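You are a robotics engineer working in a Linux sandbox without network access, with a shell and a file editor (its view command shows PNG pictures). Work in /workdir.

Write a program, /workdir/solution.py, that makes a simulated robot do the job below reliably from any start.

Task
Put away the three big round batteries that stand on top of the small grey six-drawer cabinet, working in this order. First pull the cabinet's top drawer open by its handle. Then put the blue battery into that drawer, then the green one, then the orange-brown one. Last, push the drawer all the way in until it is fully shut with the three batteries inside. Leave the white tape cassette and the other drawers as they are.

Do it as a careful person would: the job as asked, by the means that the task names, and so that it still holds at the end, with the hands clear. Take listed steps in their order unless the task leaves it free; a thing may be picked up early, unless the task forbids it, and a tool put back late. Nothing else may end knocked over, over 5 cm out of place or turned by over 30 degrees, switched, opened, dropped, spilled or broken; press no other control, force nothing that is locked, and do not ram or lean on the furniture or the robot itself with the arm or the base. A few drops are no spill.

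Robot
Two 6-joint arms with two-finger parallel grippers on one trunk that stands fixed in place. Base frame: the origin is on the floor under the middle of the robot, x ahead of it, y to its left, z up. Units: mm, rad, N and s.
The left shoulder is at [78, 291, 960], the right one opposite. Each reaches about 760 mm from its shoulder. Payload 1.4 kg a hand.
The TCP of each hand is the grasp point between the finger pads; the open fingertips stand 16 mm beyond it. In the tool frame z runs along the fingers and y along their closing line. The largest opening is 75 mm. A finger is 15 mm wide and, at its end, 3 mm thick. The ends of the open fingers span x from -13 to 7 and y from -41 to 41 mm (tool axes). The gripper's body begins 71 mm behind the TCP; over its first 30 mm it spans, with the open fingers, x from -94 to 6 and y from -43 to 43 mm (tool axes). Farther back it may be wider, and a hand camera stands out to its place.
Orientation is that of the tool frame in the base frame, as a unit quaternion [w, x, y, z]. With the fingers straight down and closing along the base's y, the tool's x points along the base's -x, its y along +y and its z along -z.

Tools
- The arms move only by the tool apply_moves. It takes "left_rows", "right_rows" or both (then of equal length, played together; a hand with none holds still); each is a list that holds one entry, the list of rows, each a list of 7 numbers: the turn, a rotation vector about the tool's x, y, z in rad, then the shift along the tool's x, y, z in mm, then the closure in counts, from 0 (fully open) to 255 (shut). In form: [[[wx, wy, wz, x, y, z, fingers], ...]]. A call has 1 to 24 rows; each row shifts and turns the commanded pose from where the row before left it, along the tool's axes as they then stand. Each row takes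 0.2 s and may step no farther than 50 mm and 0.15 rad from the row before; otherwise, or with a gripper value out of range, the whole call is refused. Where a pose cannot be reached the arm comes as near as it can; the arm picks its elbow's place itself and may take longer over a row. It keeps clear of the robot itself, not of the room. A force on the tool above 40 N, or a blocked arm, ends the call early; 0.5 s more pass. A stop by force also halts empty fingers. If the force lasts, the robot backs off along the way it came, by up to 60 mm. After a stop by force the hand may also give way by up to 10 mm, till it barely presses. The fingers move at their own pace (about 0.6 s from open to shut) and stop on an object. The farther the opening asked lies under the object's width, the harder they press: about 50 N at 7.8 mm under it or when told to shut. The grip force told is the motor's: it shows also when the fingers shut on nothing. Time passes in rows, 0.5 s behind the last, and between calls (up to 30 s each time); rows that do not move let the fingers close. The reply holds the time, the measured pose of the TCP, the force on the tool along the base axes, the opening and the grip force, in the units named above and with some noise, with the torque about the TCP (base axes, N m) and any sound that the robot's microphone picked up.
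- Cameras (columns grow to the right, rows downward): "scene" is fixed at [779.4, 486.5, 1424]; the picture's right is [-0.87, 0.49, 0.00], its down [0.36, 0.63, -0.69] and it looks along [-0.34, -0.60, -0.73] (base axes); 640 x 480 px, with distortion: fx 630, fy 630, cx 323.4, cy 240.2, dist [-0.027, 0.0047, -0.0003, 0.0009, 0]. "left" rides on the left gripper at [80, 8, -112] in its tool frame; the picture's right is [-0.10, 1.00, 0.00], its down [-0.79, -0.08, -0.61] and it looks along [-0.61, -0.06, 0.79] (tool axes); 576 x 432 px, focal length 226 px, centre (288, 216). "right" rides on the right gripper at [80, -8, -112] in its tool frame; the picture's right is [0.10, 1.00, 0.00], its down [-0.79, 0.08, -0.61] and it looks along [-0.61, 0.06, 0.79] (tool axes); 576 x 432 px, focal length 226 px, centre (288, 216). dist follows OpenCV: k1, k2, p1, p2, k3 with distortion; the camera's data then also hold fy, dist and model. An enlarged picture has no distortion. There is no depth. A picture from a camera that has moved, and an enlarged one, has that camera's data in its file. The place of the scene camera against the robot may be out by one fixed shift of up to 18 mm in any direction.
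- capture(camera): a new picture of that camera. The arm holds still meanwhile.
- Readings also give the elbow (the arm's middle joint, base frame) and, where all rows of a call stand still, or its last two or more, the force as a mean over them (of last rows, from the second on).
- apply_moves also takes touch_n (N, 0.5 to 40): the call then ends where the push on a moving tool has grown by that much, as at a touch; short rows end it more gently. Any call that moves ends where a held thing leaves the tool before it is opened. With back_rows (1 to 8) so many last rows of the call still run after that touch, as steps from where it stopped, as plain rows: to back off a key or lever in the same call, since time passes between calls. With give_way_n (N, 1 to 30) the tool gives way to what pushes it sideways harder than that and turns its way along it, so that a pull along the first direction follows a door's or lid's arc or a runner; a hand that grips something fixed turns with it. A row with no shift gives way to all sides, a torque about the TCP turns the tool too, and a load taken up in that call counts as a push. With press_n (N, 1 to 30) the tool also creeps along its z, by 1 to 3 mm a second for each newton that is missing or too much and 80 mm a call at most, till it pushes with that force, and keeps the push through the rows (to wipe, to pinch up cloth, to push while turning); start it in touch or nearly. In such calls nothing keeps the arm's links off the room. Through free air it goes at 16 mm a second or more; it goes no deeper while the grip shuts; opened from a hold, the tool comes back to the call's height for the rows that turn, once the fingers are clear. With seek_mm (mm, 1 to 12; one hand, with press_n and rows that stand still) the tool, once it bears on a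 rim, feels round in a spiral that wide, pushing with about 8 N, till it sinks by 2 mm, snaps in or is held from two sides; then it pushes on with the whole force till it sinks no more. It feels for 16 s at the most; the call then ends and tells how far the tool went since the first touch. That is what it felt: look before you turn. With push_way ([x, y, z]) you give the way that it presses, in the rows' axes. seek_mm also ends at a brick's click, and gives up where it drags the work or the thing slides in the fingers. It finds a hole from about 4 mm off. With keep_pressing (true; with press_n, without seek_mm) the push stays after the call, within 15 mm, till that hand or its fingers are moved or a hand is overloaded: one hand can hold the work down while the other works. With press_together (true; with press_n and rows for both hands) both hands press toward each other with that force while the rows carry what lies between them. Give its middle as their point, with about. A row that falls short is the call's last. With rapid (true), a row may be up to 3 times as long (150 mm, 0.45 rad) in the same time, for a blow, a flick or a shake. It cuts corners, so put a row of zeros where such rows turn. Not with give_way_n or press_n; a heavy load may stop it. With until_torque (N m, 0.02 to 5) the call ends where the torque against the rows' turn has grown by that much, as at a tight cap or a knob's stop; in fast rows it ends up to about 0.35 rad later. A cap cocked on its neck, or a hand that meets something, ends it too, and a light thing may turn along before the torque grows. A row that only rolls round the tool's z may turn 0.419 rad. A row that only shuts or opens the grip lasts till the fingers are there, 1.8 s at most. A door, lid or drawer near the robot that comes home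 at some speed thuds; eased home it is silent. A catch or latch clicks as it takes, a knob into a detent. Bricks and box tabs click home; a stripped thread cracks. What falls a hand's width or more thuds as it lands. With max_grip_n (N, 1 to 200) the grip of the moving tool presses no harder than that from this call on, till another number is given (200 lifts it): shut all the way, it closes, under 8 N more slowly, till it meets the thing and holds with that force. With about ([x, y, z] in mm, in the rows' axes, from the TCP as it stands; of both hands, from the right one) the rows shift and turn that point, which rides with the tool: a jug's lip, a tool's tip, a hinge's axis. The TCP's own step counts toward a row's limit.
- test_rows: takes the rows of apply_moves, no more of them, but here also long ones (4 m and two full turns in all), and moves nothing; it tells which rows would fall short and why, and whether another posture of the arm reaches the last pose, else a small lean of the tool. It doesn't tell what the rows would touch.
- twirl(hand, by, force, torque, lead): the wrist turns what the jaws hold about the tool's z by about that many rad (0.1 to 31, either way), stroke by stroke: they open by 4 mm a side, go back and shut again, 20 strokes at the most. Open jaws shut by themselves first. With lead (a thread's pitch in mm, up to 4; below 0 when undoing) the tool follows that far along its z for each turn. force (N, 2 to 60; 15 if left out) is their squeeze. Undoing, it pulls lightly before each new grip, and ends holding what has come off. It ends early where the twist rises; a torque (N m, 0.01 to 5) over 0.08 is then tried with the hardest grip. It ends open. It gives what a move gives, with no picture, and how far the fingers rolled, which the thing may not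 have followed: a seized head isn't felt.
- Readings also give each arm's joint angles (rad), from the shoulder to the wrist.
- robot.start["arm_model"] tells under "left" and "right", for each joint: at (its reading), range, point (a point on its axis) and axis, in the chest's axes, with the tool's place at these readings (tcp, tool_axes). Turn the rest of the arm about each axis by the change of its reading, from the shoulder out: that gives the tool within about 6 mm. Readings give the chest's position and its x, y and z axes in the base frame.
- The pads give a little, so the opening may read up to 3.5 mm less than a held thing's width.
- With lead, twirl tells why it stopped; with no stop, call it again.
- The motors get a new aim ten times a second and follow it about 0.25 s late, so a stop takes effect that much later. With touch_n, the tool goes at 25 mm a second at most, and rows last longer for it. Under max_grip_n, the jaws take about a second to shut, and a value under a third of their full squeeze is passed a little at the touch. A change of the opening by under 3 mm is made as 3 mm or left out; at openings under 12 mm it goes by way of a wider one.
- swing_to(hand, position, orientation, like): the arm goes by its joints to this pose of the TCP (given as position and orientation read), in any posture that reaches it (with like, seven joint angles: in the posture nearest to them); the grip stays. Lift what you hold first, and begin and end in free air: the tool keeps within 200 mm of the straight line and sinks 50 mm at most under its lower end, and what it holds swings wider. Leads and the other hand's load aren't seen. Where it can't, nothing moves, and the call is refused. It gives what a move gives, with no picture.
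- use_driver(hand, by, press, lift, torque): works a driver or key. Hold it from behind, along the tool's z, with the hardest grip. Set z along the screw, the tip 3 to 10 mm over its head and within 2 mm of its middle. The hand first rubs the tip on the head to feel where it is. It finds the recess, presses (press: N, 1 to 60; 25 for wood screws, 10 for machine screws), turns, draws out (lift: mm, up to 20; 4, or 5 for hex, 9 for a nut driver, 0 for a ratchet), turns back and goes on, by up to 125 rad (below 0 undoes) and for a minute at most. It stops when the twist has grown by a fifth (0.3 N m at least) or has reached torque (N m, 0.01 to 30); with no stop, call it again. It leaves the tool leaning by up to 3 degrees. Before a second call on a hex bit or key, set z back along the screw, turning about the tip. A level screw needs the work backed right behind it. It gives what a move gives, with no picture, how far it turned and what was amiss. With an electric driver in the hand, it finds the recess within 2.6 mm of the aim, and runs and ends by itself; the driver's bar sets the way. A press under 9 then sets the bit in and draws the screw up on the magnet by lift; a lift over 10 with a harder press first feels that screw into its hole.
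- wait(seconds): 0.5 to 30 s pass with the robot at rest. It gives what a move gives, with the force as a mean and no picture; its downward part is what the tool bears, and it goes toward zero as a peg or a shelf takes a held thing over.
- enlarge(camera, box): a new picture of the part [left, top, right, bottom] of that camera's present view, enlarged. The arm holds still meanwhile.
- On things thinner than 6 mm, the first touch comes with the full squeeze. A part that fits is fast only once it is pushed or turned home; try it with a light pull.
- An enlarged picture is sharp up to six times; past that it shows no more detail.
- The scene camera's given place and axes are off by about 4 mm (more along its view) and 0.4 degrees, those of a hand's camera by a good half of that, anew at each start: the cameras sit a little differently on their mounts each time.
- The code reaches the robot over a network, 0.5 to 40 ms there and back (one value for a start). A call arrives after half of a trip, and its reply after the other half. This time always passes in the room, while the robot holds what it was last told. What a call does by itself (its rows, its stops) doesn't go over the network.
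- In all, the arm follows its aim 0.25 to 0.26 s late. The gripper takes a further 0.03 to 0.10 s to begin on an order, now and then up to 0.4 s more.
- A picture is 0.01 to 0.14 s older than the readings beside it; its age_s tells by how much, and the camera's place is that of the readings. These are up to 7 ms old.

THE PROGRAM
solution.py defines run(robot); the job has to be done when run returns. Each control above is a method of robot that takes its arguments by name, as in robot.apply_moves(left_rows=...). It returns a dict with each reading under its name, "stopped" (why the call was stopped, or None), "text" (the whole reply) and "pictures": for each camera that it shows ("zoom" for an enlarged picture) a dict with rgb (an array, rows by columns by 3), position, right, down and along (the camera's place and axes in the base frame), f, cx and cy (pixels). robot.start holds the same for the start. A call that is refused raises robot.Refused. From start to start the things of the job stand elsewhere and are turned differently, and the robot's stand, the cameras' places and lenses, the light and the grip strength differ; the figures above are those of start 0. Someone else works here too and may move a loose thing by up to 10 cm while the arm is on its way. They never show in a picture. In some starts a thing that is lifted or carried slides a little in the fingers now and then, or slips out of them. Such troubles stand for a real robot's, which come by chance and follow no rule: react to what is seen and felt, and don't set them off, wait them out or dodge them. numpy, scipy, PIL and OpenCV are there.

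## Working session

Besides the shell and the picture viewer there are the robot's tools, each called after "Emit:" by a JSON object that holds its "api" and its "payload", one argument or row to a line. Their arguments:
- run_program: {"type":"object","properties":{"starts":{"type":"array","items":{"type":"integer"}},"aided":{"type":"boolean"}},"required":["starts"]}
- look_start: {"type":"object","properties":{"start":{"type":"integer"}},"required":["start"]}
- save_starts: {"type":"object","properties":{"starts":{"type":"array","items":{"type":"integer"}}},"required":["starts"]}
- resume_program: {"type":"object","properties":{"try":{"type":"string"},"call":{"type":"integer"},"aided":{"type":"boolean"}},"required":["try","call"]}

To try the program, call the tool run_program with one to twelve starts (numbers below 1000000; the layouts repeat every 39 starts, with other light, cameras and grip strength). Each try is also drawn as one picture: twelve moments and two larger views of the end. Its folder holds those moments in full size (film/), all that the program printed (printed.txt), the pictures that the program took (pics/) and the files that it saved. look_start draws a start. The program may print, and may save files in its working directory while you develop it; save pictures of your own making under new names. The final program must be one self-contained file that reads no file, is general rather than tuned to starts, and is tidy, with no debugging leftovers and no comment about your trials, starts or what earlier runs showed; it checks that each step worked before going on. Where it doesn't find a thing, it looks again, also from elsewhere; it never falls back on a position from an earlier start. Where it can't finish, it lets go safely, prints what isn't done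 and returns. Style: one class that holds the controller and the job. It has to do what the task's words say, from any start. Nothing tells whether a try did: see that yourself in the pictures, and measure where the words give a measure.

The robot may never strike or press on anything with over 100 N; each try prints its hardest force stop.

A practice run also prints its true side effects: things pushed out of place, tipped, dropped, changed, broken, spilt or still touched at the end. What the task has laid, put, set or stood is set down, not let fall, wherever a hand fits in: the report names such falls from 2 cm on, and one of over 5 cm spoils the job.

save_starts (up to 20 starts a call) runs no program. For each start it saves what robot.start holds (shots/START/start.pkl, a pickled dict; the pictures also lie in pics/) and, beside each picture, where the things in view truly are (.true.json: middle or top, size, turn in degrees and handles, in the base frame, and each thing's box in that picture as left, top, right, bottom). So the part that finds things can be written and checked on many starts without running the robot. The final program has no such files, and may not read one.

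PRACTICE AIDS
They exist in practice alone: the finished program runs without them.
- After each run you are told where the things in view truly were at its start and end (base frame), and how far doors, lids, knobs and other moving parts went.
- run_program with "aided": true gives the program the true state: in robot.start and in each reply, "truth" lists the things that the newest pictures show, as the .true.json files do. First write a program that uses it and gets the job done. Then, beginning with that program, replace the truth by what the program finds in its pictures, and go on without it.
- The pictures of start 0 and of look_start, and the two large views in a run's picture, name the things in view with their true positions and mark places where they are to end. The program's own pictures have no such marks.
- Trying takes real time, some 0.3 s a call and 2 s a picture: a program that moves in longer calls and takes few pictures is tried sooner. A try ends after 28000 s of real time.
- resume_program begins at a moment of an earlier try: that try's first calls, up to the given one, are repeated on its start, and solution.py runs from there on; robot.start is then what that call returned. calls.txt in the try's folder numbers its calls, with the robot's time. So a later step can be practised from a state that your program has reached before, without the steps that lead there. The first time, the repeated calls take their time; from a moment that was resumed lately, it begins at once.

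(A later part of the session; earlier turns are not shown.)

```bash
    def pick(self, name):
        """Take a battery. Returns the hand and its bite, or None if it has to be looked for again."""
        plan = self.plan_pick(name)
        if plan is None:
            raise RuntimeError(f"the {name} battery cannot be reached")
        hand = plan[0]
        for _ in range(3):
            hover = self.hover_over(hand, plan[1])
            here = self.true_pose(hand)
            self.opening[hand] = plan[3]
            high = nudged(hover, max(min(here[2, 3], TOP + 160) - hover[2, 3], 0) * Z)
            self.move(hand, [high, hover])
            views = [self.look(hand), self.look("scene", np.array([DEPTH / 2, 0, TOP]), 600)]
            self.grey[hand] = grey_of(views[0], self.camera_of(views[0]))
            if name not in self.note_things(views) or in_drawer(self.cells[name]):
                return None
            near = self.close_look(hand, name)
            plan = self.plan_pick(name, [hand])
            if plan is None:
                return None
            change = difference(self.hover_over(hand, plan[1]), self.true_pose(hand))
            if near and np.linalg.norm(change[:3]) < 35 and np.linalg.norm(change[3:]) < 0.25:
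                break
        else:
            return None
        _, grasp, bite, self.opening[hand] = plan
        grasp_on_cell = inverse(self.cells[name]) @ grasp
        self.move(hand, [self.hover_over(hand, grasp), nudged(grasp, 6 * Z)], 15)
        if not self.close_look(hand, name):
            return None
        grasp = self.cells[name] @ grasp_on_cell
        self.settle(hand, grasp)
        wanted = CELL_LENGTH if abs(grasp[:3, 1] @ self.cells[name][:3, 2]) > 0.7 else 2 * CELL_RADIUS
        before = self.true_pose(hand)
        if not wanted - 7 < self.grip(hand, 0) < wanted + 4:
            self.grip(hand, FULL_OPENING)
            return None
        held = inverse(before) @ self.cells[name]
        held[1, 3] = 0
        self.holding = hand, held
        return hand, bite

    def still_held(self, hand, name):
        """Whether the battery is still in the fingers; notes how it sits in them now."""
        held = self.holding[1]
        if self.width(hand) < 22:
            self.holding = None
            return False
        view = self.picture(hand, carry(self.true_pose(hand), held[:3, 3]), 150)
        freedoms = np.diag([6, 1.5, 6, 0, 0.15, 0])[[0, 1, 2, 4]]
        for blob in colour_blobs(view, COLOURS[name], self.grey[hand])[:1]:
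            fit = fit_cell(view, self.mount[hand], blob, held, freedoms, None)
            if overlap(view, self.mount[hand], blob, fit, None) > 0.8:
                self.holding = hand, fit
        return True

    def plan_carry(self, hand, name, levels, rises):
        """Corners of a way to set the held battery down, or None."""
        tool, held = self.true_pose(hand), self.holding[1]
        balls = np.concatenate([gripper_balls(hand, self.width(hand)), cell_balls(held)])
        low = carry(tool, cell_balls(held)[:, :3])[:, 2].min() - TOP
        start = nudged(tool, -low * Z)
        for level in levels:
            plans = self.place_plans(hand, name, tool, tool @ held, self.release_opening(tool, tool @ held), level)
            for _, goal, cell in plans[:8]:
                way = self.route(hand, goal, balls, rises, rises[0] - 6, name, start)
                if way and self.first_short_row(hand, [*way, way[-2]]) > len(way):
                    return way, cell
        return None

    def set_down(self, hand, cell):
        """Lower the held battery onto the place of `cell` till it bears, and let go."""
        goal = cell @ inverse(self.holding[1])
        near = nudged(goal, 10 * Z)
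        self.move(hand, [near], 15)
        self.settle(hand, near, 3.0, 2)
        drop = self.true_pose(hand)[2, 3] - goal[2, 3] - 1
        for by in (drop, 4, 4, 4, 4, 4):
            before = self.true_pose(hand)[2, 3]
            self.shift(hand, -by * Z, 4)
            after = self.true_pose(hand)[2, 3]
            if by != drop and before - after < by / 2 and after < goal[2, 3] + 5:
                break
        tool = self.true_pose(hand)
        self.grip(hand, self.release_opening(tool, cell))
        self.holding = None

    def put(self, hand, name, bite):
        """Carry the held battery into the drawer or, where that can't be done with this grip, nearer."""
        firm = bite >= self.FIRM_BITE
        rises = (20, 40, 60, 82, 105) if firm else (10, 35, 60, 82)
        self.settle(hand, nudged(self.true_pose(hand), rises[0] * Z), 3.0, 1)
        if not self.still_held(hand, name):
            return
        plan = self.plan_carry(hand, name, (FLOOR, TOP) if firm else (TOP,), rises)
        if plan is None:
            self.set_down(hand, self.cells[name])
            return
        way, cell = plan
        self.settle(hand, way[0], 3.0, 1)
        self.move(hand, way[:-1], 20)
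        if not self.still_held(hand, name):
            return
        self.look(hand)
        self.set_down(hand, cell)
        self.cells[name] = cell

    def stow(self, name):
        for _ in range(8):
            if in_drawer(self.find_cell(name)):
                print(f"The {name} battery is in the drawer.")
                return
            taken = self.pick(name)
            if taken:
                self.put(taken[0], name, taken[1])
        raise RuntimeError(f"the {name} battery could not be put away")

    def shut_drawer(self):
        hand, roll, lean = self.handle_grip
        for _ in range(4):
            if self.take_handle(hand, roll, lean):
                fast = [self.handle_pose(slide, roll, lean) for slide in np.arange(self.slide, 40, -10)]
                self.play(hand, self.as_read(hand, np.array(fast or [self.true_pose(hand)])), 11)
                self.play(hand, self.as_read(hand, np.array([self.handle_pose(s, roll, lean) for s in (20, -10)])), 3)
                for _ in range(4):
                    before = self.slide_in_hand(hand)
                    if self.shift(hand, 7 * X, 4) or (before < 4 and before - self.slide_in_hand(hand) < 2.5):
                        break
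                self.slide = max(self.slide_in_hand(hand), 0)
                self.leave_handle(hand)
            self.park(hand)
            if self.slide < 4:
                self.slide = 0.0
                print("The drawer is shut.")
                return
        raise RuntimeError("the drawer could not be shut")

    def run(self):
        self.grey = {}
        try:
            self.find_cabinet()
            self.open_drawer()
            self.steps.pop(0)
            for name in COLOURS:
                self.stow(name)
                self.steps.pop(0)
            self.shut_drawer()
            self.steps.pop(0)
        except (RuntimeError, self.robot.Refused) as trouble:
            print(f"Stopped, because {trouble}. Not done: {'; '.join(self.steps)}.")


def run(robot):
    BatteryJob(robot).run()
E
sed -i 's/^import itertools$/import itertools\nimport re/' src/a_base.py
python3 - <<'E'
s=open('/workdir/src/c_cab.py').read()
s=s.replace('''    """Which points the cabinet or its drawer hide from the eye."""
''','''    """Which points the cabinet or its drawer hide from the eye; none if `slide` is None."""
    if slide is None:
        return np.zeros(len(points), bool)
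''')
open('/workdir/src/c_cab.py','w').write(s)
s=open('/workdir/dbg.py').read()
s=s.replace("for _f in sorted(glob.glob('/workdir/src/[a-y]_*.py')): exec(compile(open(_f).read(),_f,'exec'))","_s=''.join(open(_f).read() for _f in sorted(glob.glob('/workdir/src/[a-y]_*.py'))); open('/tmp/all.py','w').write(_s); exec(compile(_s,'/tmp/all.py','exec'))")
open('/workdir/dbg.py','w').write(s)
E
cat > devwrap.py <<'E'


# ======== dev wrapper (never in the final program)
import pickle, time, traceback
np.set_printoptions(precision=1,suppress=True,linewidth=170)
class Spy:
    def __init__(s,robot):
        s.r=robot; s.start=robot.start; s.Refused=robot.Refused; s.log=[]; s.truth={}; s.n=0; s.f=open('trace.txt','w'); s.job=None; s.C=None; s.note(robot.start); s.tc=[]
    def p(s,*a): print(*a,file=s.f,flush=True)
    def note(s,r):
        t=r.get('truth') or []
        for x in t:
            if x['name']=='top manuals cabinet drawer':
                a=-np.array(x['axis']); a/=np.linalg.norm(a); o=np.array(x['handles'][0])+(40+x['now'])*a; o[2]=0
                if s.C is None: s.C=pose(o,turn(np.arctan2(a[1],a[0])*Z))
                s.truth['slide']=x['now']
        c=[x for x in t if x['name']=='d cell']
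        if c and s.C is not None: s.truth['cells']=[(*carry(inverse(s.C),x['centre']).round().astype(int).tolist(),x['tilt']) for x in c]
    def __getattr__(s,k):
        def call(**a):
            r=getattr(s.r,k)(**a); s.n+=1; old=str(s.truth); s.note(r); j=s.job
            import sys; f=sys._getframe(1); st=[]
            while f:
                if f.f_code.co_name not in('w','run','<listcomp>') and 'self' in f.f_locals and f.f_locals['self'] is j: st.append(f.f_code.co_name)
                f=f.f_back
            st='<'.join(x for x in st if x not in('play','picture'))
            if k=='apply_moves':
                h='left' if 'left_rows' in a else 'right'; j.reading=r; T=j.true_pose(h)
                ex=[l for l in r['text'].split('\n') if not l.startswith(('left_','right_','chest','time')) and 'joints allow' not in l]
                s.p(s.n,r['time'],h[0],len(a[h+'_rows'][0]),st,T[:3,3],'F',np.round(r[h+'_ft_force']).astype(int),'w',r[h+'_width'],*ex)
            elif k=='test_rows': s.p(s.n,'test',list(a)[0][0],r['text'][:110])
            for c,p in (r.get('pictures') or {}).items():
                q=dict(p); q['rgb']=cv2.imencode('.webp',p['rgb'],[cv2.IMWRITE_WEBP_QUALITY,97])[1]
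                s.log.append(dict(n=s.n,cam=a.get('camera',c),pic=q,st=st,truth=dict(s.truth),state=j.state.copy(),cov=j.covariance.copy(),slide=j.slide,cells=dict(j.cells),holding=j.holding,read={x:y for x,y in j.reading.items() if x not in('pictures','text','truth')}))
            if str(s.truth)!=old: s.p('   TRUTH',s.n,s.truth)
            return r
        return call
def run(robot):
    s=Spy(robot); j=s.job=BatteryJob(s); s.p('   TRUTH',s.truth)
    def wrap(name,fmt):
        if not hasattr(j,name): return
        g=getattr(j,name)
        def w(*a,**k):
            t=time.process_time(); r=g(*a,**k); o=fmt(r,*a)
            if o is not None: s.p('  >',name,o,f'{time.process_time()-t:.1f}s')
            return r
        setattr(j,name,w)
    def cs(c): return f"{(c[:3,3]-6.5*c[:3,2]*is_standing(c))}{'' if is_standing(c) else ' L'+str(round(np.degrees(np.arctan2(c[1,2],c[0,2]))))}"
    def ts(T): return f"{T[:3,3]} az {np.degrees(np.arctan2(-T[0,1],T[1,1])):.0f} tilt {np.degrees(np.arccos(-T[2,2])):.0f}"
    def cal(r,v,*a):
        return f"{s.n} {v['name']} {r:.0f} "+(f"{j.state[j.PARTS[v['name']]][6:9]} {np.degrees(j.state[j.PARTS[v['name']]][9:])}" if v['name']!='scene' else '')
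    wrap('calibrate',cal)
    wrap('find_cabinet',lambda r:f"{j.state[:2]} {np.degrees(j.state[2]):.1f} err {difference(j.cabinet(),s.C)[:2] if s.C is not None else ''}")
    wrap('note_things',lambda r,*a:' '.join(f"{n[0]}{'' if n in r else '?'}{cs(c)}" for n,c in j.cells.items())+f' cass {j.cassette}')
    wrap('close_look',lambda r,h,n,*a:f'{r} {cs(j.cells[n])}')
    wrap('plan_pick',lambda r,*a:r and f'{r[0]} {ts(r[1])} {r[2:]}' or 'None')
    wrap('plan_pull',lambda r:str(r))
    wrap('measure_slide',lambda r,*a:f'{r} {a[1:]}')
    wrap('plan_carry',lambda r,*a:r and f'{ts(r[0][-1])} via {r[0][1][:3,3]} cell {cs(r[1])}' or 'None')
    wrap('still_held',lambda r,*a:f"{r} "+(f"{j.holding[1][:3,3]} tilt {np.degrees(np.arctan2(j.holding[1][0,2],-j.holding[1][2,2])):.1f}" if j.holding else ''))
    exec(DEV_HOOK,globals(),dict(j=j,s=s))
    try: j.run()
    except Exception: s.p(traceback.format_exc()); print(traceback.format_exc()[-600:])
    finally: pickle.dump(dict(log=s.log,C=s.C,mount=j.mount,shoulder=j.shoulder),open('log.pkl','wb'))
DEV_HOOK=''
E
cat > build.sh <<'E'
#!/bin/bash
# build.sh -> final solution.py ; build.sh dev [extra.py] -> with tracing wrapper (trace.txt, log.pkl in the run folder)
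cd /workdir; cat src/[a-y]_*.py > solution.py
if [ "$1" = dev ]; then cat devwrap.py $2 >> solution.py; fi
python3 -m py_compile solution.py
E
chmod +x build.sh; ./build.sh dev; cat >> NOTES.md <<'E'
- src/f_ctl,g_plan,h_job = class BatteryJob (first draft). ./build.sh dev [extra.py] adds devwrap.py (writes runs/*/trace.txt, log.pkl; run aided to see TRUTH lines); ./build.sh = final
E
```

```text
(no output)
```

Emit:
{"api": "run_program", "payload": {
  "starts": [0],
  "aided": true
}}

```text
start 0: the program ran to its end; ended at 33 s after 30 calls; force stops 0; side effects: none; picture: runs/007_start0/film.png
truly, at the start (base frame, mm): top manuals cabinet drawer middle [648.0, -20.0, 537.0], slid to 0.0 (shut 0.0, open 315.0); d cell middle [665.0, -78.0, 650.0], turned -15.0 degrees; d cell middle [601.0, -27.0, 650.0], turned 171.0 degrees; d cell middle [549.0, 38.0, 650.0], turned 143.0 degrees; dehumidifier power button middle [562.0, -465.0, 920.0], slid to -0.0 (shut 0.0, open 4.0)
truly, at the end (base frame, mm): top manuals cabinet drawer middle [415.0, -20.0, 537.0], slid to 232.2 (shut 0.0, open 315.0); d cell middle [665.0, -78.0, 650.0], turned -15.0 degrees; top manuals cabinet drawer inside top [489.0, -20.0, 516.0], turned -90.0 degrees; d cell middle [601.0, -27.0, 650.0], turned 171.0 degrees; d cell middle [549.0, 38.0, 650.0], turned 143.0 degrees
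truly, parts that move: top manuals cabinet drawer slides from 0 (shut) to 315 (open) mm: 0 at the start, 0 to 232.2 on the way, 232.2 at the end; dehumidifier power button slides from 0 (shut) to 4 (open) mm: -0 at the start, -0 to -0 on the way, -0 at the end; second manuals cabinet drawer slides from 0 (shut) to 315 (open) mm: 0 at the start, 0 to 0 on the way, 0 at the end; third manuals cabinet drawer slides from 0 (shut) to 315 (open) mm: 0 at the start, 0 to 0 on the way, 0 at the end; fourth manuals cabinet drawer slides from 0 (shut) to 315 (open) mm: 0 at the start, 0 to 0 on the way, 0 at the end; fifth manuals cabinet drawer slides from 0 (shut) to 315 (open) mm: 0 at the start, 0 to 0 on the way, 0 at the end
Stopped, because the right arm was stopped: row 1 (row 1: the arm would meet the other arm; short by 30.0 mm and 0.122 rad). Not done: open the top drawer; put the blue battery in; put the green battery in; put the orange-brown battery in; shut the drawer.
```

```bash
cd /workdir; ls; wc -l src/*; cat build.sh; ls runs
```

```text
__pycache__
build.sh
dbg.py
devwrap.py
e1.py
e2.py
g1.py
g2.py
kin.py
lib0.py
lib1.py
mont.py
pics
runs
shots
solution.py
src
start0
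summ.py
t1.py
t2.py
t3.py
t4.py
t5.py
t6.py
v
  101 src/a_base.py
   50 src/b_view.py
  201 src/c_cab.py
  147 src/d_cells.py
   91 src/e_arm.py
  234 src/f_ctl.py
  181 src/g_plan.py
  297 src/h_job.py
 1302 total
#!/bin/bash
# build.sh -> final solution.py ; build.sh dev [extra.py] -> with tracing wrapper (trace.txt, log.pkl in the run folder)
cd /workdir; cat src/[a-y]_*.py > solution.py
if [ "$1" = dev ]; then cat devwrap.py $2 >> solution.py; fi
python3 -m py_compile solution.py
003_start1
004_start1
005_start1
006_start1
007_start0
```

```bash
cd /workdir; cat src/a_base.py src/b_view.py src/c_cab.py
```

```text
"""Put three batteries away in the top drawer of the small grey cabinet."""
import itertools
import re

import cv2
import numpy as np
from scipy.ndimage import gaussian_filter1d
from scipy.optimize import least_squares
from scipy.spatial.transform import Rotation

X, Y, Z = np.eye(3)
HANDS = ("left", "right")

# The cabinet's frame (mm): origin on the floor under the middle of its front, x into it, z up.
HALF_WIDTH, DEPTH, TOP = 140.0, 400.0, 620.0
SEAM_Y = 118.0
DRAWER_TOP, DRAWER_PITCH = 600.0, 96.0
PANEL = 18.0
INNER_Y, WALL_TOP, FLOOR = 100.0, 574.0, 516.0
HANDLE_OUT, HANDLE_Z, BAR = 40.0, 552.0, 13.0

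# The batteries, in the order of the task, with the shares of red, green and blue in their bands.
COLOURS = {"blue": (0.19, 0.29, 0.52), "green": (0.25, 0.48, 0.27), "orange-brown": (0.55, 0.28, 0.17)}
CELL_RADIUS, CELL_LENGTH = 16.5, 60.0
BAND_HALF, BAND_MIDDLE = 18.6, 36.5
CASSETTE_LABEL, CASSETTE_RADIUS, CASSETTE_HEIGHT = (0.46, 0.43, 0.11), 52.0, 20.0

# The arms (mm): links, the TCP from the wrist's centre, the hand camera's housing.
SHOULDER_OUT, UPPER_ARM, FOREARM, WRIST_LINK, FOREARM_BEND = 20.0, 264.0, 252.24, 74.0, 0.2402
FULL_STRETCH = UPPER_ARM + FOREARM
TCP_FROM_WRIST = np.array([44.0, 0.0, 166.4])
CAMERA_HOUSING = np.array([87.0, 0.0, -121.0])
FULL_OPENING = 75.0


# ------------------------------------------------------------------ poses

def turn(rotvec):
    rotvec = np.asarray(rotvec, float)
    return Rotation.from_rotvec(rotvec.reshape(-1, 3)).as_matrix().reshape(rotvec.shape + (3,))


def turn_about(axis, angle):
    return turn(np.asarray(angle, float)[..., None] * axis)


def rotvec_of(matrix):
    return Rotation.from_matrix(matrix).as_rotvec()


def unit(v):
    return v / np.maximum(np.linalg.norm(v, axis=-1, keepdims=True), 1e-9)


def grid(*values):
    """All combinations of the values, one to a row."""
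    return np.array(list(itertools.product(*values)), float)


def pose(position, axes):
    position, axes = np.asarray(position, float), np.asarray(axes, float)
    out = np.zeros(np.broadcast_shapes(position.shape[:-1], axes.shape[:-2]) + (4, 4))
    out[..., :3, :3], out[..., :3, 3], out[..., 3, 3] = axes, position, 1
    return out


def inverse(frame):
    return pose(-frame[:3, :3].T @ frame[:3, 3], frame[:3, :3].T)


def carry(frame, points):
    """Points given in `frame`, in the frame that `frame` is given in."""
    return np.asarray(points, float) @ frame[:3, :3].T + frame[:3, 3]


def nudged(frame, shift, rotvec=(0, 0, 0)):
    """`frame` shifted, and turned about its own origin, along the outer axes."""
    return pose(frame[..., :3, 3] + shift, turn(rotvec) @ frame[..., :3, :3])


def difference(frame, other):
    """The shift and the turn that take `other` to `frame`."""
    return np.r_[frame[:3, 3] - other[:3, 3], rotvec_of(frame[:3, :3] @ other[:3, :3].T)]


def aim(heading, tilt):
    """Tool axes with the fingers raised from straight down toward a heading, closing level."""
    return turn_about(Z, heading) @ turn_about(Y, np.pi - np.asarray(tilt))


def along_path(corners, step, angle=0.12):
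    """Poses at even steps along straight legs, without the first corner."""
    poses = []
    for a, b in zip(corners, corners[1:]):
        change = difference(b, a)
        count = int(np.ceil(max(np.linalg.norm(change[:3]) / step, np.linalg.norm(change[3:]) / angle, 1)))
        part = np.arange(1, count + 1)[:, None] / count
        poses.append(nudged(a, part * change[:3], part * change[3:]))
    return np.concatenate(poses)


# ------------------------------------------------------------------ pictures

def make_view(picture, name="scene"):
    """A picture freed of distortion, with its pinhole camera."""
    rgb, f = np.asarray(picture["rgb"], np.uint8), float(picture["f"])
    centre = np.array([picture["cx"], picture["cy"]]) - 0.5
    if picture.get("dist") is not None and np.any(picture["dist"]):
        ideal = np.array([[f, 0, centre[0]], [0, f, centre[1]], [0, 0, 1]])
        real = ideal.copy()
        real[1, 1] = picture.get("fy", f)
        rgb = cv2.undistort(rgb, real, np.asarray(picture["dist"], float), None, ideal)
    axes = np.array([picture["right"], picture["down"], picture["along"]], float).T
    log = np.log(rgb.astype(np.float32) + 12)
    return {"name": name, "rgb": rgb, "f": f, "centre": centre,
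            "camera": pose(picture["position"], Rotation.from_matrix(axes).as_matrix()),
            "tone": np.dstack([log.mean(axis=2), log[..., 0] - log[..., 2]]),
            "free": np.ones(rgb.shape[:2], bool)}


def project(view, camera, points):
    """Pixels of points; NaN for those behind the camera."""
    local = (np.asarray(points, float) - camera[:3, 3]) @ camera[:3, :3]
    return pixels_of(view, local)


def pixels_of(view, local):
    depth = np.where(local[..., 2:] > 15, local[..., 2:], np.nan)
    return view["centre"] + view["f"] * local[..., :2] / depth


def ray(view, camera, pixel):
    flat = (np.asarray(pixel, float) - view["centre"]) / view["f"]
    return unit(np.concatenate([flat, np.ones_like(flat[..., :1])], -1) @ camera[:3, :3].T)


def in_sight(view, pixels, margin=3):
    """Which pixels lie in the free part of the picture, and their rows and columns."""
    height, width = view["free"].shape
    col, row = np.moveaxis(np.nan_to_num(pixels, nan=-1e3), -1, 0)
    inside = (col > margin) & (col < width - 1 - margin) & (row > margin) & (row < height - 1 - margin)
    col, row = (np.where(inside, v + 0.5, 0).astype(int) for v in (col, row))
    return inside & view["free"][row, col], row, col


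def sample(image, pixels):
    flat = np.nan_to_num(pixels).astype(np.float32).reshape(len(pixels), -1, 2)
    values = cv2.remap(image, flat, None, cv2.INTER_LINEAR, borderMode=cv2.BORDER_REPLICATE)
    return values.reshape(pixels.shape[:-1] + image.shape[2:])


# ------------------------------------------------------------------ seeing the cabinet

def cabinet_boxes(slide):
    """The cabinet and its top drawer, drawn out by `slide`, as boxes (low corner, high corner)."""
    boxes = [((0, -HALF_WIDTH, 0), (DEPTH, HALF_WIDTH, TOP))]
    if slide > PANEL:
        bottom, wall = DRAWER_TOP - DRAWER_PITCH + 1, INNER_Y + 2.5
        boxes += [((-slide, 1 - SEAM_Y, bottom), (PANEL - slide, SEAM_Y - 1, DRAWER_TOP - 1.5)),
                  ((PANEL - slide, -wall, bottom + 5), (0, wall, FLOOR)),
                  ((PANEL - slide, -wall, FLOOR), (0, -INNER_Y, WALL_TOP)),
                  ((PANEL - slide, INNER_Y, FLOOR), (0, wall, WALL_TOP))]
    return np.array(boxes, float)


def front_edges(slide):
    """The edges of the drawn-out drawer's front as (end, end, is a dark seam)."""
    y, top, bottom = SEAM_Y - 1, DRAWER_TOP - 1.5, DRAWER_TOP - DRAWER_PITCH + 1
    edges = [((x, -y, z), (x, y, z), False) for x, z in ((-slide, top), (PANEL - slide, top), (-slide, bottom))]
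    return edges + [((-slide, side * y, bottom), (-slide, side * y, top), False) for side in (-1, 1)]


def cabinet_edges(slide):
    """The straight edges that don't move with the drawer, as (end, end, is a dark seam)."""
    drawn_out = slide > PANEL
    edges = [((x, -HALF_WIDTH, TOP), (x, HALF_WIDTH, TOP), False) for x in (0, DEPTH)]
    for side in (-1, 1):
        outer, seam, wall = side * HALF_WIDTH, side * SEAM_Y, side * (INNER_Y + 2.5)
        edges += [((0, outer, TOP), (DEPTH, outer, TOP), False), ((0, seam, TOP), (DEPTH, seam, TOP), True),
                  ((0, outer, 20), (0, outer, TOP), False), ((DEPTH, outer, 200), (DEPTH, outer, TOP), False),
                  ((0, seam, 20), (0, seam, DRAWER_TOP - drawn_out * DRAWER_PITCH), True)]
        if drawn_out:
            edges.append(((PANEL - slide, wall, WALL_TOP), (0, wall, WALL_TOP), False))
    for row in range(2 * drawn_out, 6):
        z = DRAWER_TOP - row * DRAWER_PITCH
        edges.append(((0, -SEAM_Y, z), (0, SEAM_Y, z), True))
    return edges


def hidden(eye, points, slide):
    """Which points the cabinet or its drawer hide from the eye; none if `slide` is None."""
    if slide is None:
        return np.zeros(len(points), bool)
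    boxes = cabinet_boxes(slide)[:, :, None]
    way = np.where(np.abs(points - eye) < 1e-6, 1e-6, points - eye)
    a, b = (boxes[:, 0] + 0.6 - eye) / way, (boxes[:, 1] - 0.6 - eye) / way
    enter, leave = np.minimum(a, b).max(-1), np.maximum(a, b).min(-1)
    return ((enter < leave) & (enter < 1) & (leave > 0)).any(0)


def edge_pieces(eye, slide, edges=None, length=20.0):
    """Short pieces of the edges that the eye can see: middles, half vectors, seam flags."""
    middles, halves, seams = [], [], []
    for a, b, seam in edges or cabinet_edges(slide):
        a, b = np.array(a, float), np.array(b, float)
        count = max(1, round(np.linalg.norm(b - a) / length))
        middles += [a + (b - a) * (i + 0.5) / count for i in range(count)]
        halves += [(b - a) / (2 * count)] * count
        seams += [seam] * count
    seen = ~hidden(eye, np.array(middles), slide)
    return np.array(middles)[seen], np.array(halves)[seen], np.array(seams)[seen]


def line_maps(view, reach, bins=24):
    """For each direction, how near every pixel is to a straight line that runs that way."""
    grey = cv2.GaussianBlur(view["tone"][..., 0], (0, 0), 0.7)
    grey = np.clip((grey - 3.3) * 110, 0, 255).astype(np.uint8)
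    found = cv2.createLineSegmentDetector(cv2.LSD_REFINE_STD, 0.8, 0.6, 0.6).detect(grey)[0]
    blank = np.full((bins,) + grey.shape, 255, np.uint8)
    for x0, y0, x1, y1 in ([] if found is None else found[:, 0]):
        if np.hypot(x1 - x0, y1 - y0) > 14:
            way = np.arctan2(y1 - y0, x1 - x0) / np.pi * bins
            for k in (int(np.floor(way)), int(np.floor(way)) + 1):
                cv2.line(blank[k % bins], (round(x0), round(y0)), (round(x1), round(y1)), 0)
    near = [1 - np.minimum(cv2.distanceTransform(b, cv2.DIST_L2, 3) / reach, 1) ** 2 for b in blank]
    return np.array([n - cv2.blur(n, (61, 61)) for n in near])


def best_cameras(view, axes, eyes, pieces, cost, keep, reach=7.0):
    """Of many camera poses, a few different ones that lay the pieces on lines in the picture."""
    if "lines" not in view:
        view["lines"] = line_maps(view, reach)
    maps = view["lines"]
    middles, halves = pieces[0].astype(np.float32), pieces[1].astype(np.float32)
    scores = []
    for first in range(0, len(eyes), 2000):
        a, e = (v[first:first + 2000].astype(np.float32) for v in (axes, eyes))
        local = (middles - e[:, None]) @ a
        at = pixels_of(view, local)
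        way = np.nan_to_num(pixels_of(view, local + halves @ a) - at)
        ok, row, col = in_sight(view, at)
        k = np.round(np.arctan2(way[..., 1], way[..., 0]) / np.pi * len(maps)).astype(int) % len(maps)
        weight = np.minimum(np.linalg.norm(way, axis=-1) / 6, 1.5)
        scores.append((maps[k, row, col] * ok * weight).sum(1))
    chosen, layouts = [], []
    for i in np.argsort(cost - np.concatenate(scores))[:300]:
        camera = pose(eyes[i], axes[i])
        layout = project(view, camera, middles)
        if all(np.nanmedian(np.linalg.norm(layout - other, axis=1)) > 1.5 * reach for other in layouts):
            chosen.append(camera)
            layouts.append(layout)
            if len(chosen) == keep:
                break
    return chosen


def match_pieces(view, camera, pieces, span):
    """Find each piece within `span` pixels of where it is expected.

    Returns the pieces' indices, the pixels found, the normals and the weights."""
    middles, halves, seams = pieces
    a, b = project(view, camera, middles - halves), project(view, camera, middles + halves)
    index = np.flatnonzero(in_sight(view, a)[0] & in_sight(view, b)[0])
    if not len(index):
        return index, np.zeros((0, 2)), np.zeros((0, 2)), np.zeros(0)
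    a, b = a[index], b[index]
    normals = unit(b - a)[:, ::-1] * [1, -1]
    offsets = np.arange(-span - 4, span + 4.1, 0.5)
    along = a[:, None] + np.linspace(0.05, 0.95, 10)[:, None] * (b - a)[:, None]
    strips = along[:, None] + offsets[:, None, None] * normals[:, None, None]
    profile = sample(view["tone"], strips).mean(axis=2)
    profile -= profile.mean(axis=1, keepdims=True)
    step = 2 * np.linalg.norm(gaussian_filter1d(profile, 1.8, axis=1, order=1), axis=2)
    valley = 6 * gaussian_filter1d(profile[..., 0], 2.0, axis=1, order=2)
    strength = np.where(seams[index, None], np.maximum(valley, 0), step)
    peak = (strength > np.roll(strength, 1, 1)) & (strength >= np.roll(strength, -1, 1))
    merit = peak * (np.abs(offsets) <= span) * np.sqrt(strength) * np.exp(-0.7 * (offsets / span) ** 2)
    k = np.clip(merit.argmax(axis=1), 1, len(offsets) - 2)
    before, here, after = (strength[np.arange(len(k)), k + i] for i in (-1, 0, 1))
    offset = offsets[k] + 0.25 * (before - after) / np.minimum(before - 2 * here + after, -1e-9)
    offset = np.clip(offset, -span, span)
    weights = (merit.max(axis=1) > 0) * here ** 2 / (here ** 2 + 0.008 ** 2)
    weights *= np.minimum(np.linalg.norm(b - a, axis=1) / 12, 1.5)
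    return index, project(view, camera, middles[index]) + offset[:, None] * normals, normals, weights


def refine_camera(view, camera, pieces, expected, information):
    """Fit the camera's pose to the edges, given how well it is known already.

    Returns the pose, the support in the picture, the share of edges met, and the information."""
    total, support, share = information, 0.0, 0.0
    for span in (9, 7, 5, 3, 2):
        index, found, normals, weights = match_pieces(view, camera, pieces, span)
        if len(index) < 4:
            break
        points = pieces[0][index]
        for _ in range(4):
            arm = points - camera[:3, 3]
            local = arm @ camera[:3, :3]
            misfit = np.nan_to_num(((pixels_of(view, local) - found) * normals).sum(1), nan=99)
            slope = np.c_[normals, -(normals * local[:, :2]).sum(1) / local[:, 2]]
            slope = (slope * view["f"] / local[:, 2:]) @ camera[:3, :3].T
            jacobian = -np.c_[slope, np.cross(arm, slope)]
            trust = weights / (1 + (misfit / (0.45 * span)) ** 2) ** 2
            total = jacobian.T * trust @ jacobian + information
            change = np.linalg.solve(total, -jacobian.T @ (trust * misfit)
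                                     - information @ difference(camera, expected))
            camera = nudged(camera, change[:3], change[3:])
        support = trust.sum()
        share = np.mean((np.abs(misfit) < 1) & (weights > 0.1))
    away = difference(camera, expected)
    return camera, support - 0.3 * away @ information @ away, share, total


def track_camera(view, expected, slide, covariance):
    """The camera's pose in the cabinet's frame, searched for around the expected one."""
    pieces = edge_pieces(expected[:3, 3], slide)
    sigma = np.sqrt(np.diag(covariance))
    limit = 3 * np.hypot(sigma[3:].max(), sigma[:3].max() / 500)
    pan, roll = (np.linspace(-limit, limit, 2 * int(limit / s + 0.5) + 1) for s in (6 / view["f"], 0.025))
    turns = grid(pan, pan, roll)
    turns = turns[np.linalg.norm(turns, axis=1) <= 1.2 * limit]
    starts = best_cameras(view, expected[:3, :3] @ turn(turns), np.tile(expected[:3, 3], (len(turns), 1)),
                          pieces, 3 * (turns ** 2).sum(1) / limit ** 2, keep=8)
    information = np.linalg.inv(covariance)
    return max((refine_camera(view, start, pieces, expected, information) for start in [expected] + starts),
               key=lambda fit: fit[1])


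def cabinet_guesses(view, near, turn_sigma):
    """Camera poses from which the picture could show a shut cabinet that faces the robot
    with its top under `near` (base frame), best first."""
    camera, fits = view["camera"], []
    spots = grid(np.arange(0, DEPTH, 12), np.arange(-HALF_WIDTH, HALF_WIDTH, 12), [0])
    information = np.diag(np.array([40, 40, 12, turn_sigma, turn_sigma, 0.1]) ** -2.0)
    for sector in np.arctan2(near[1], near[0]) + np.radians([-50, -25, 0, 25, 50]):
        frames = turn_about(Z, sector + np.radians(np.arange(-11.25, 12, 2.5)))
        axes = np.repeat([f.T @ camera[:3, :3] for f in frames], len(spots), axis=0)
        eyes = np.concatenate([(camera[:3, 3] - [near[0], near[1], 0]) @ f + spots for f in frames])
        for start in best_cameras(view, axes, eyes, edge_pieces(eyes.mean(0), 0, length=40), 0, keep=3):
            fits.append(refine_camera(view, start, edge_pieces(start[:3, 3], 0), start, information))
    return [fit[0] for fit in sorted(fits, key=lambda fit: -fit[1])]


def slide_support(view, camera, slide):
    """How well the picture shows the drawer's front drawn out by `slide`."""
    pieces = edge_pieces(camera[:3, 3], slide, front_edges(slide))
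    index, found, _, weights = match_pieces(view, camera, pieces, 3)
    misfit = np.linalg.norm(found - project(view, camera, pieces[0][index]), axis=1)
    return float(weights @ np.exp(-0.5 * misfit ** 2))
```

```bash
cd /workdir; cat src/d_cells.py src/e_arm.py
```

```text
# ------------------------------------------------------------------ seeing the batteries
# A battery is a pose: the origin in the middle of its coloured band, z along its axis.

DIRECTIONS = np.array([[np.cos(a), np.sin(a)] for a in np.arange(32) * np.pi / 16])


def grey_of(view, camera=None):
    """The colour that grey has in this picture: that of the cabinet's top, else of the whole."""
    pixels = view["rgb"][view["free"]][::7]
    if camera is not None:
        spots = grid(np.arange(10, DEPTH, 12), np.arange(-130, 131, 12), [TOP])
        ok, row, col = in_sight(view, project(view, camera, spots))
        if ok.sum() > 150:
            pixels = view["rgb"][row[ok], col[ok]]
    shares = np.median(pixels / (pixels.sum(axis=1, keepdims=True) + 1.0), axis=0)
    return shares / shares.mean() * max(np.median(pixels), 60)


def colour_blobs(view, colour, grey):
    """The outlines of the patches of one colour, each as the corners of its convex hull."""
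    light = cv2.GaussianBlur(view["rgb"].astype(np.float32), (0, 0), 0.7) / grey.astype(np.float32)
    offset = (light - light.mean(axis=2, keepdims=True)) / (light.sum(axis=2, keepdims=True) + 0.1)
    wanted = np.array(colour) - 1 / 3
    amount = offset @ unit(wanted)
    mask = (amount > 0.42 * np.linalg.norm(wanted)) & (amount > 0.94 * np.linalg.norm(offset, axis=2))
    mask = cv2.medianBlur((mask & view["free"]).astype(np.uint8), 3)
    count, labels = cv2.connectedComponents(cv2.dilate(mask, np.ones((7, 7))))
    labels *= mask
    areas = np.bincount(labels.ravel(), minlength=count)
    largest = [k for k in 1 + np.argsort(-areas[1:])[:12] if areas[k] >= 20]
    return [cv2.convexHull(cv2.findNonZero((labels == k).astype(np.uint8)))[:, 0].astype(float) for k in largest]


def blob_spot(view, camera, blob, height):
    """Where the middle of a blob lies if it is at that height, and its area there in mm2."""
    way = ray(view, camera, (blob.min(0) + blob.max(0)) / 2)
    distance = (height - camera[2, 3]) / way[2] if abs(way[2]) > 0.02 else -1
    if distance < 30:
        return np.full(3, np.inf), 0.0
    slant = way @ camera[:3, 2]
    area = cv2.contourArea(blob.astype(np.float32)) * (distance / view["f"]) ** 2 * slant ** 3
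    return camera[:3, 3] + distance * way, area


def band_points(cell, eye, rings=2):
    """Points on the side of a battery's band that faces the eye."""
    local = (eye - cell[:3, 3]) @ cell[:3, :3]
    spread = np.arccos(min(CELL_RADIUS / max(np.hypot(*local[:2]), 1e-6), 0.999))
    angles = np.arctan2(local[1], local[0]) + np.linspace(-spread, spread, 21)
    ring = CELL_RADIUS * np.c_[np.cos(angles), np.sin(angles), 0 * angles]
    return carry(cell, np.concatenate([ring + z * Z for z in np.linspace(-BAND_HALF, BAND_HALF, rings)]))


def overlap(view, camera, blob, cell, slide):
    """How well a blob covers what can be seen of a battery's band, from 0 to 1."""
    points = band_points(cell, camera[:3, 3], rings=9)
    pixels = project(view, camera, points)
    seen = in_sight(view, pixels, 0)[0] & ~hidden(camera[:3, 3], points, slide)
    if seen.mean() < 0.15:
        return 0.0
    model, blob = cv2.convexHull(pixels[seen].astype(np.float32)), cv2.convexHull(blob.astype(np.float32))
    shared = cv2.intersectConvexConvex(model, blob)[0]
    return min(shared / (cv2.contourArea(model) + cv2.contourArea(blob) - shared + 1e-6), 1.0)


def fit_cell(view, camera, blob, cell, freedoms, slide):
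    """Move a battery till its band's outline meets the blob's.

    Each row of `freedoms` is a shift and a turn by which the battery may well be off."""
    eye = camera[:3, 3]
    outline = (blob @ DIRECTIONS.T).max(0) + 1.2
    clear = in_sight(view, blob[(blob @ DIRECTIONS.T).argmax(0)] + 3 * DIRECTIONS, 0)[0]

    def moved(amounts):
        change = amounts @ freedoms
        return nudged(cell, change[:3], change[3:])

    def extents(points):
        return np.nan_to_num(project(view, camera, points) @ DIRECTIONS.T, nan=-1e3)

    def misfit(amounts, weights):
        return np.r_[(extents(band_points(moved(amounts), eye)).max(0) - outline) * weights, amounts]

    amounts = np.zeros(len(freedoms))
    for scale in (50.0, 3.0, 1.5):
        points = band_points(moved(amounts), eye)
        reached = extents(points)
        extremes = points[reached.argmax(0)]
        use = clear & in_sight(view, project(view, camera, extremes), 0)[0] & ~hidden(eye, extremes, slide)
        weights = 0.35 * use / np.hypot(1, (reached.max(0) - outline) / scale)
        amounts = least_squares(misfit, amounts, args=(weights,), max_nfev=8).x
    return moved(amounts)


def is_standing(cell):
    return abs(cell[2, 2]) > 0.7


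def in_drawer(cell):
    return cell[2, 3] < DRAWER_TOP


def rest_height(standing):
    """The height of the band's middle over what a battery rests on."""
    return BAND_MIDDLE if standing else CELL_RADIUS


def over(level, spot, slide, margin):
    """Whether a spot lies over the cabinet's top or over the open part of the drawer."""
    low, high, half = (0, DEPTH, HALF_WIDTH) if level == TOP else (PANEL - slide, 60, INNER_Y)
    return ((spot[..., 0] > low - margin) & (spot[..., 0] < high + margin)
            & (np.abs(spot[..., 1]) < half + margin))


def cell_guesses(view, camera, blobs, slide):
    """Batteries at rest that could explain the blobs, each with its blob."""
    guesses = []
    for blob, level in itertools.product(blobs, (TOP, FLOOR) if slide > 50 else (TOP,)):
        for standing in (True, False):
            spot, area = blob_spot(view, camera, blob, level + rest_height(standing))
            if not (150 < area < 3000 and over(level, spot, slide, 40)):
                continue
            freedoms = np.diag([30, 30, 1.5, 0, 0, 0.6])[[0, 1, 2] if standing else [0, 1, 2, 5]]
            fits = [fit_cell(view, camera, blob, pose(spot, axes), freedoms, slide)
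                    for axes in ([np.eye(3)] if standing else aim(np.radians([0, 45, 90, 135]), np.pi / 2))]
            match, cell = max(((overlap(view, camera, blob, c, slide), c) for c in fits), key=lambda m: m[0])
            if match > 0.55 and over(level, cell[:3, 3], slide, 3):
                guesses.append((cell, blob))
                if match > 0.92:
                    break
    return guesses


def batteries_spot(views):
    """Roughly where the batteries stand in the base frame: the best group of patches of their colours and size."""
    found = []
    for view, (name, colour) in itertools.product(views, COLOURS.items()):
        for blob in colour_blobs(view, colour, grey_of(view)):
            spot, area = blob_spot(view, view["camera"], blob, TOP + BAND_MIDDLE)
            if 400 < area < 1800 and spot[0] > 200 and np.hypot(*spot[:2]) < 1100:
                found.append(((view["name"], name), spot))
    groups = [{key: other for key, other in sorted(found, key=lambda f: -np.linalg.norm(f[1] - spot))
               if np.linalg.norm(other - spot) < 260} for _, spot in found]
    group = max(groups, key=len, default={})
    return np.mean(list(group.values()), axis=0) if len(group) >= 2 else None


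# ------------------------------------------------------------------ the arm and the gripper

def arm_posture(shoulder, tools):
    """For tool poses in the base frame: the six joint angles, the stretch, and each joint's twist at the TCP."""
    position, axes = tools[..., :3, 3], tools[..., :3, :3]
    wrist = position - axes @ TCP_FROM_WRIST
    out = wrist - shoulder
    heading = np.arctan2(out[..., 1], out[..., 0])
    plane = turn_about(Z, heading)
    local = np.swapaxes(plane, -1, -2) @ axes
    pitch = np.arctan2(local[..., 0, 2], local[..., 2, 2]) % (2 * np.pi)
    ahead = np.hypot(out[..., 0], out[..., 1]) - SHOULDER_OUT - WRIST_LINK * np.sin(pitch)
    up = out[..., 2] - WRIST_LINK * np.cos(pitch)
    stretch = np.hypot(ahead, up)
    bend = np.arccos(np.clip((stretch ** 2 - UPPER_ARM ** 2 - FOREARM ** 2) / (2 * UPPER_ARM * FOREARM), -1, 1))
    lift = np.arctan2(ahead, up) - np.arctan2(FOREARM * np.sin(bend), UPPER_ARM + FOREARM * np.cos(bend))
    elbow = bend + FOREARM_BEND
    angles = np.stack([heading, lift, elbow, pitch - lift - elbow, np.arcsin(np.clip(-local[..., 1, 2], -1, 1)),
                       np.arctan2(local[..., 1, 0], local[..., 1, 1])], -1)

    def in_plane(angle):
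        return np.sin(angle)[..., None] * plane[..., 0] + np.cos(angle)[..., None] * Z

    upper = shoulder + SHOULDER_OUT * plane[..., 0]
    joints = [(shoulder, plane[..., 2]), (upper, plane[..., 1]), (upper + UPPER_ARM * in_plane(lift), plane[..., 1]),
              (wrist - WRIST_LINK * in_plane(pitch), plane[..., 1]), (wrist, in_plane(pitch + np.pi / 2)),
              (wrist, axes[..., 2])]
    twists = [np.concatenate([np.cross(axis, position - point), axis], -1) for point, axis in joints]
    return angles, stretch, np.stack(twists, -1)


def finger_points(opening):
    """Points on the two fingers, in the tool's frame."""
    points = []
    for z, back, thickness in ((16, -11, 3.5), (5, -18, 6.5), (-6, -27, 10), (-17, -36, 14), (-28, -45, 20),
                               (-40, -64, 28.5), (-58, -94, 28.5)):
        for x in np.linspace(7, back, 2 + (-back) // 24):
            points += [(x, opening / 2, z), (x, opening / 2 + thickness, z)]
    return np.array(points), np.array(points) * [1, -1, 1]


def gripper_balls(hand, opening):
    """Balls (x, y, z, radius) that make up the gripper with its camera, in the tool's frame."""
    housing = CAMERA_HOUSING + (8 if hand == "left" else -8) * Y
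    corners = housing + grid((-12, 12), (-12, 12), (-12, 12)) @ turn_about(Y, -0.66).T
    points = np.concatenate([*finger_points(opening), corners])
    balls = [np.c_[points, np.zeros(len(points))], [[*housing, 13]],
             grid((-2, -44, -86), np.arange(-50, 51, 20), [-68], [9]),
             grid(np.arange(0, 71, 17), [housing[1]], [-118], [8]),
             grid([-44], [0], (-100, -130, -166, -200), [33]), [[-112, 0, -166, 44]]]
    return np.concatenate(balls)


def cell_balls(cell):
    """Balls that outline a battery: along its middle, and points round both rims."""
    ring = CELL_RADIUS * np.c_[DIRECTIONS[::4], np.zeros(8)]
    low, high = -BAND_MIDDLE, CELL_LENGTH - BAND_MIDDLE
    points = np.concatenate([ring + low * Z, ring + high * Z, [(low + CELL_RADIUS) * Z, (high - CELL_RADIUS) * Z]])
    return np.c_[carry(cell, points), np.r_[np.zeros(16), CELL_RADIUS, CELL_RADIUS]]


def clearance(tools, balls, boxes, cylinders):
    """For each tool pose, the least gap between the balls and the boxes and cylinders (pose, radius, low, high)."""
    tools = tools.astype(np.float32)
    points = balls[:, :3].astype(np.float32) @ np.swapaxes(tools[..., :3, :3], -1, -2) + tools[..., None, :3, 3]

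    def gap(outside):
        return np.sqrt(sum(np.maximum(d, 0) ** 2 for d in outside)) + np.minimum(np.maximum.reduce(outside), 0)

    least = np.full(points.shape[:-1], 1e3, np.float32)
    for low, high in np.asarray(boxes, np.float32):
        outside = [np.maximum(low[i] - points[..., i], points[..., i] - high[i]) for i in range(3)]
        least = np.minimum(least, gap(outside))
    for frame, radius, low, high in cylinders:
        x, y, z = np.moveaxis((points - frame[:3, 3].astype(np.float32)) @ frame[:3, :3].astype(np.float32), -1, 0)
        least = np.minimum(least, gap([np.hypot(x, y) - radius, np.maximum(low - z, z - high)]))
    return (least - balls[:, 3]).min(-1)


def hide_gripper(view, mount, opening, border=4.0):
    """Take the gripper out of the free part of a hand camera's picture; `mount` is the camera in the tool's frame."""
    covered = np.zeros(view["free"].shape, np.uint8)
    for finger in finger_points(opening):
        for z0, z1 in itertools.pairwise(np.unique(finger[:, 2])):
            part = finger[(finger[:, 2] == z0) | (finger[:, 2] == z1)]
            cv2.fillConvexPoly(covered, cv2.convexHull(project(view, mount, part).astype(np.int32)), 1)
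    body = grid((-94, 8), (-60, 60), (-57, -125))
    cv2.fillConvexPoly(covered, cv2.convexHull(project(view, mount, body).astype(np.int32)), 1)
    view["free"] &= cv2.distanceTransform(1 - covered, cv2.DIST_L2, 3) > border * view["f"] / 140
```

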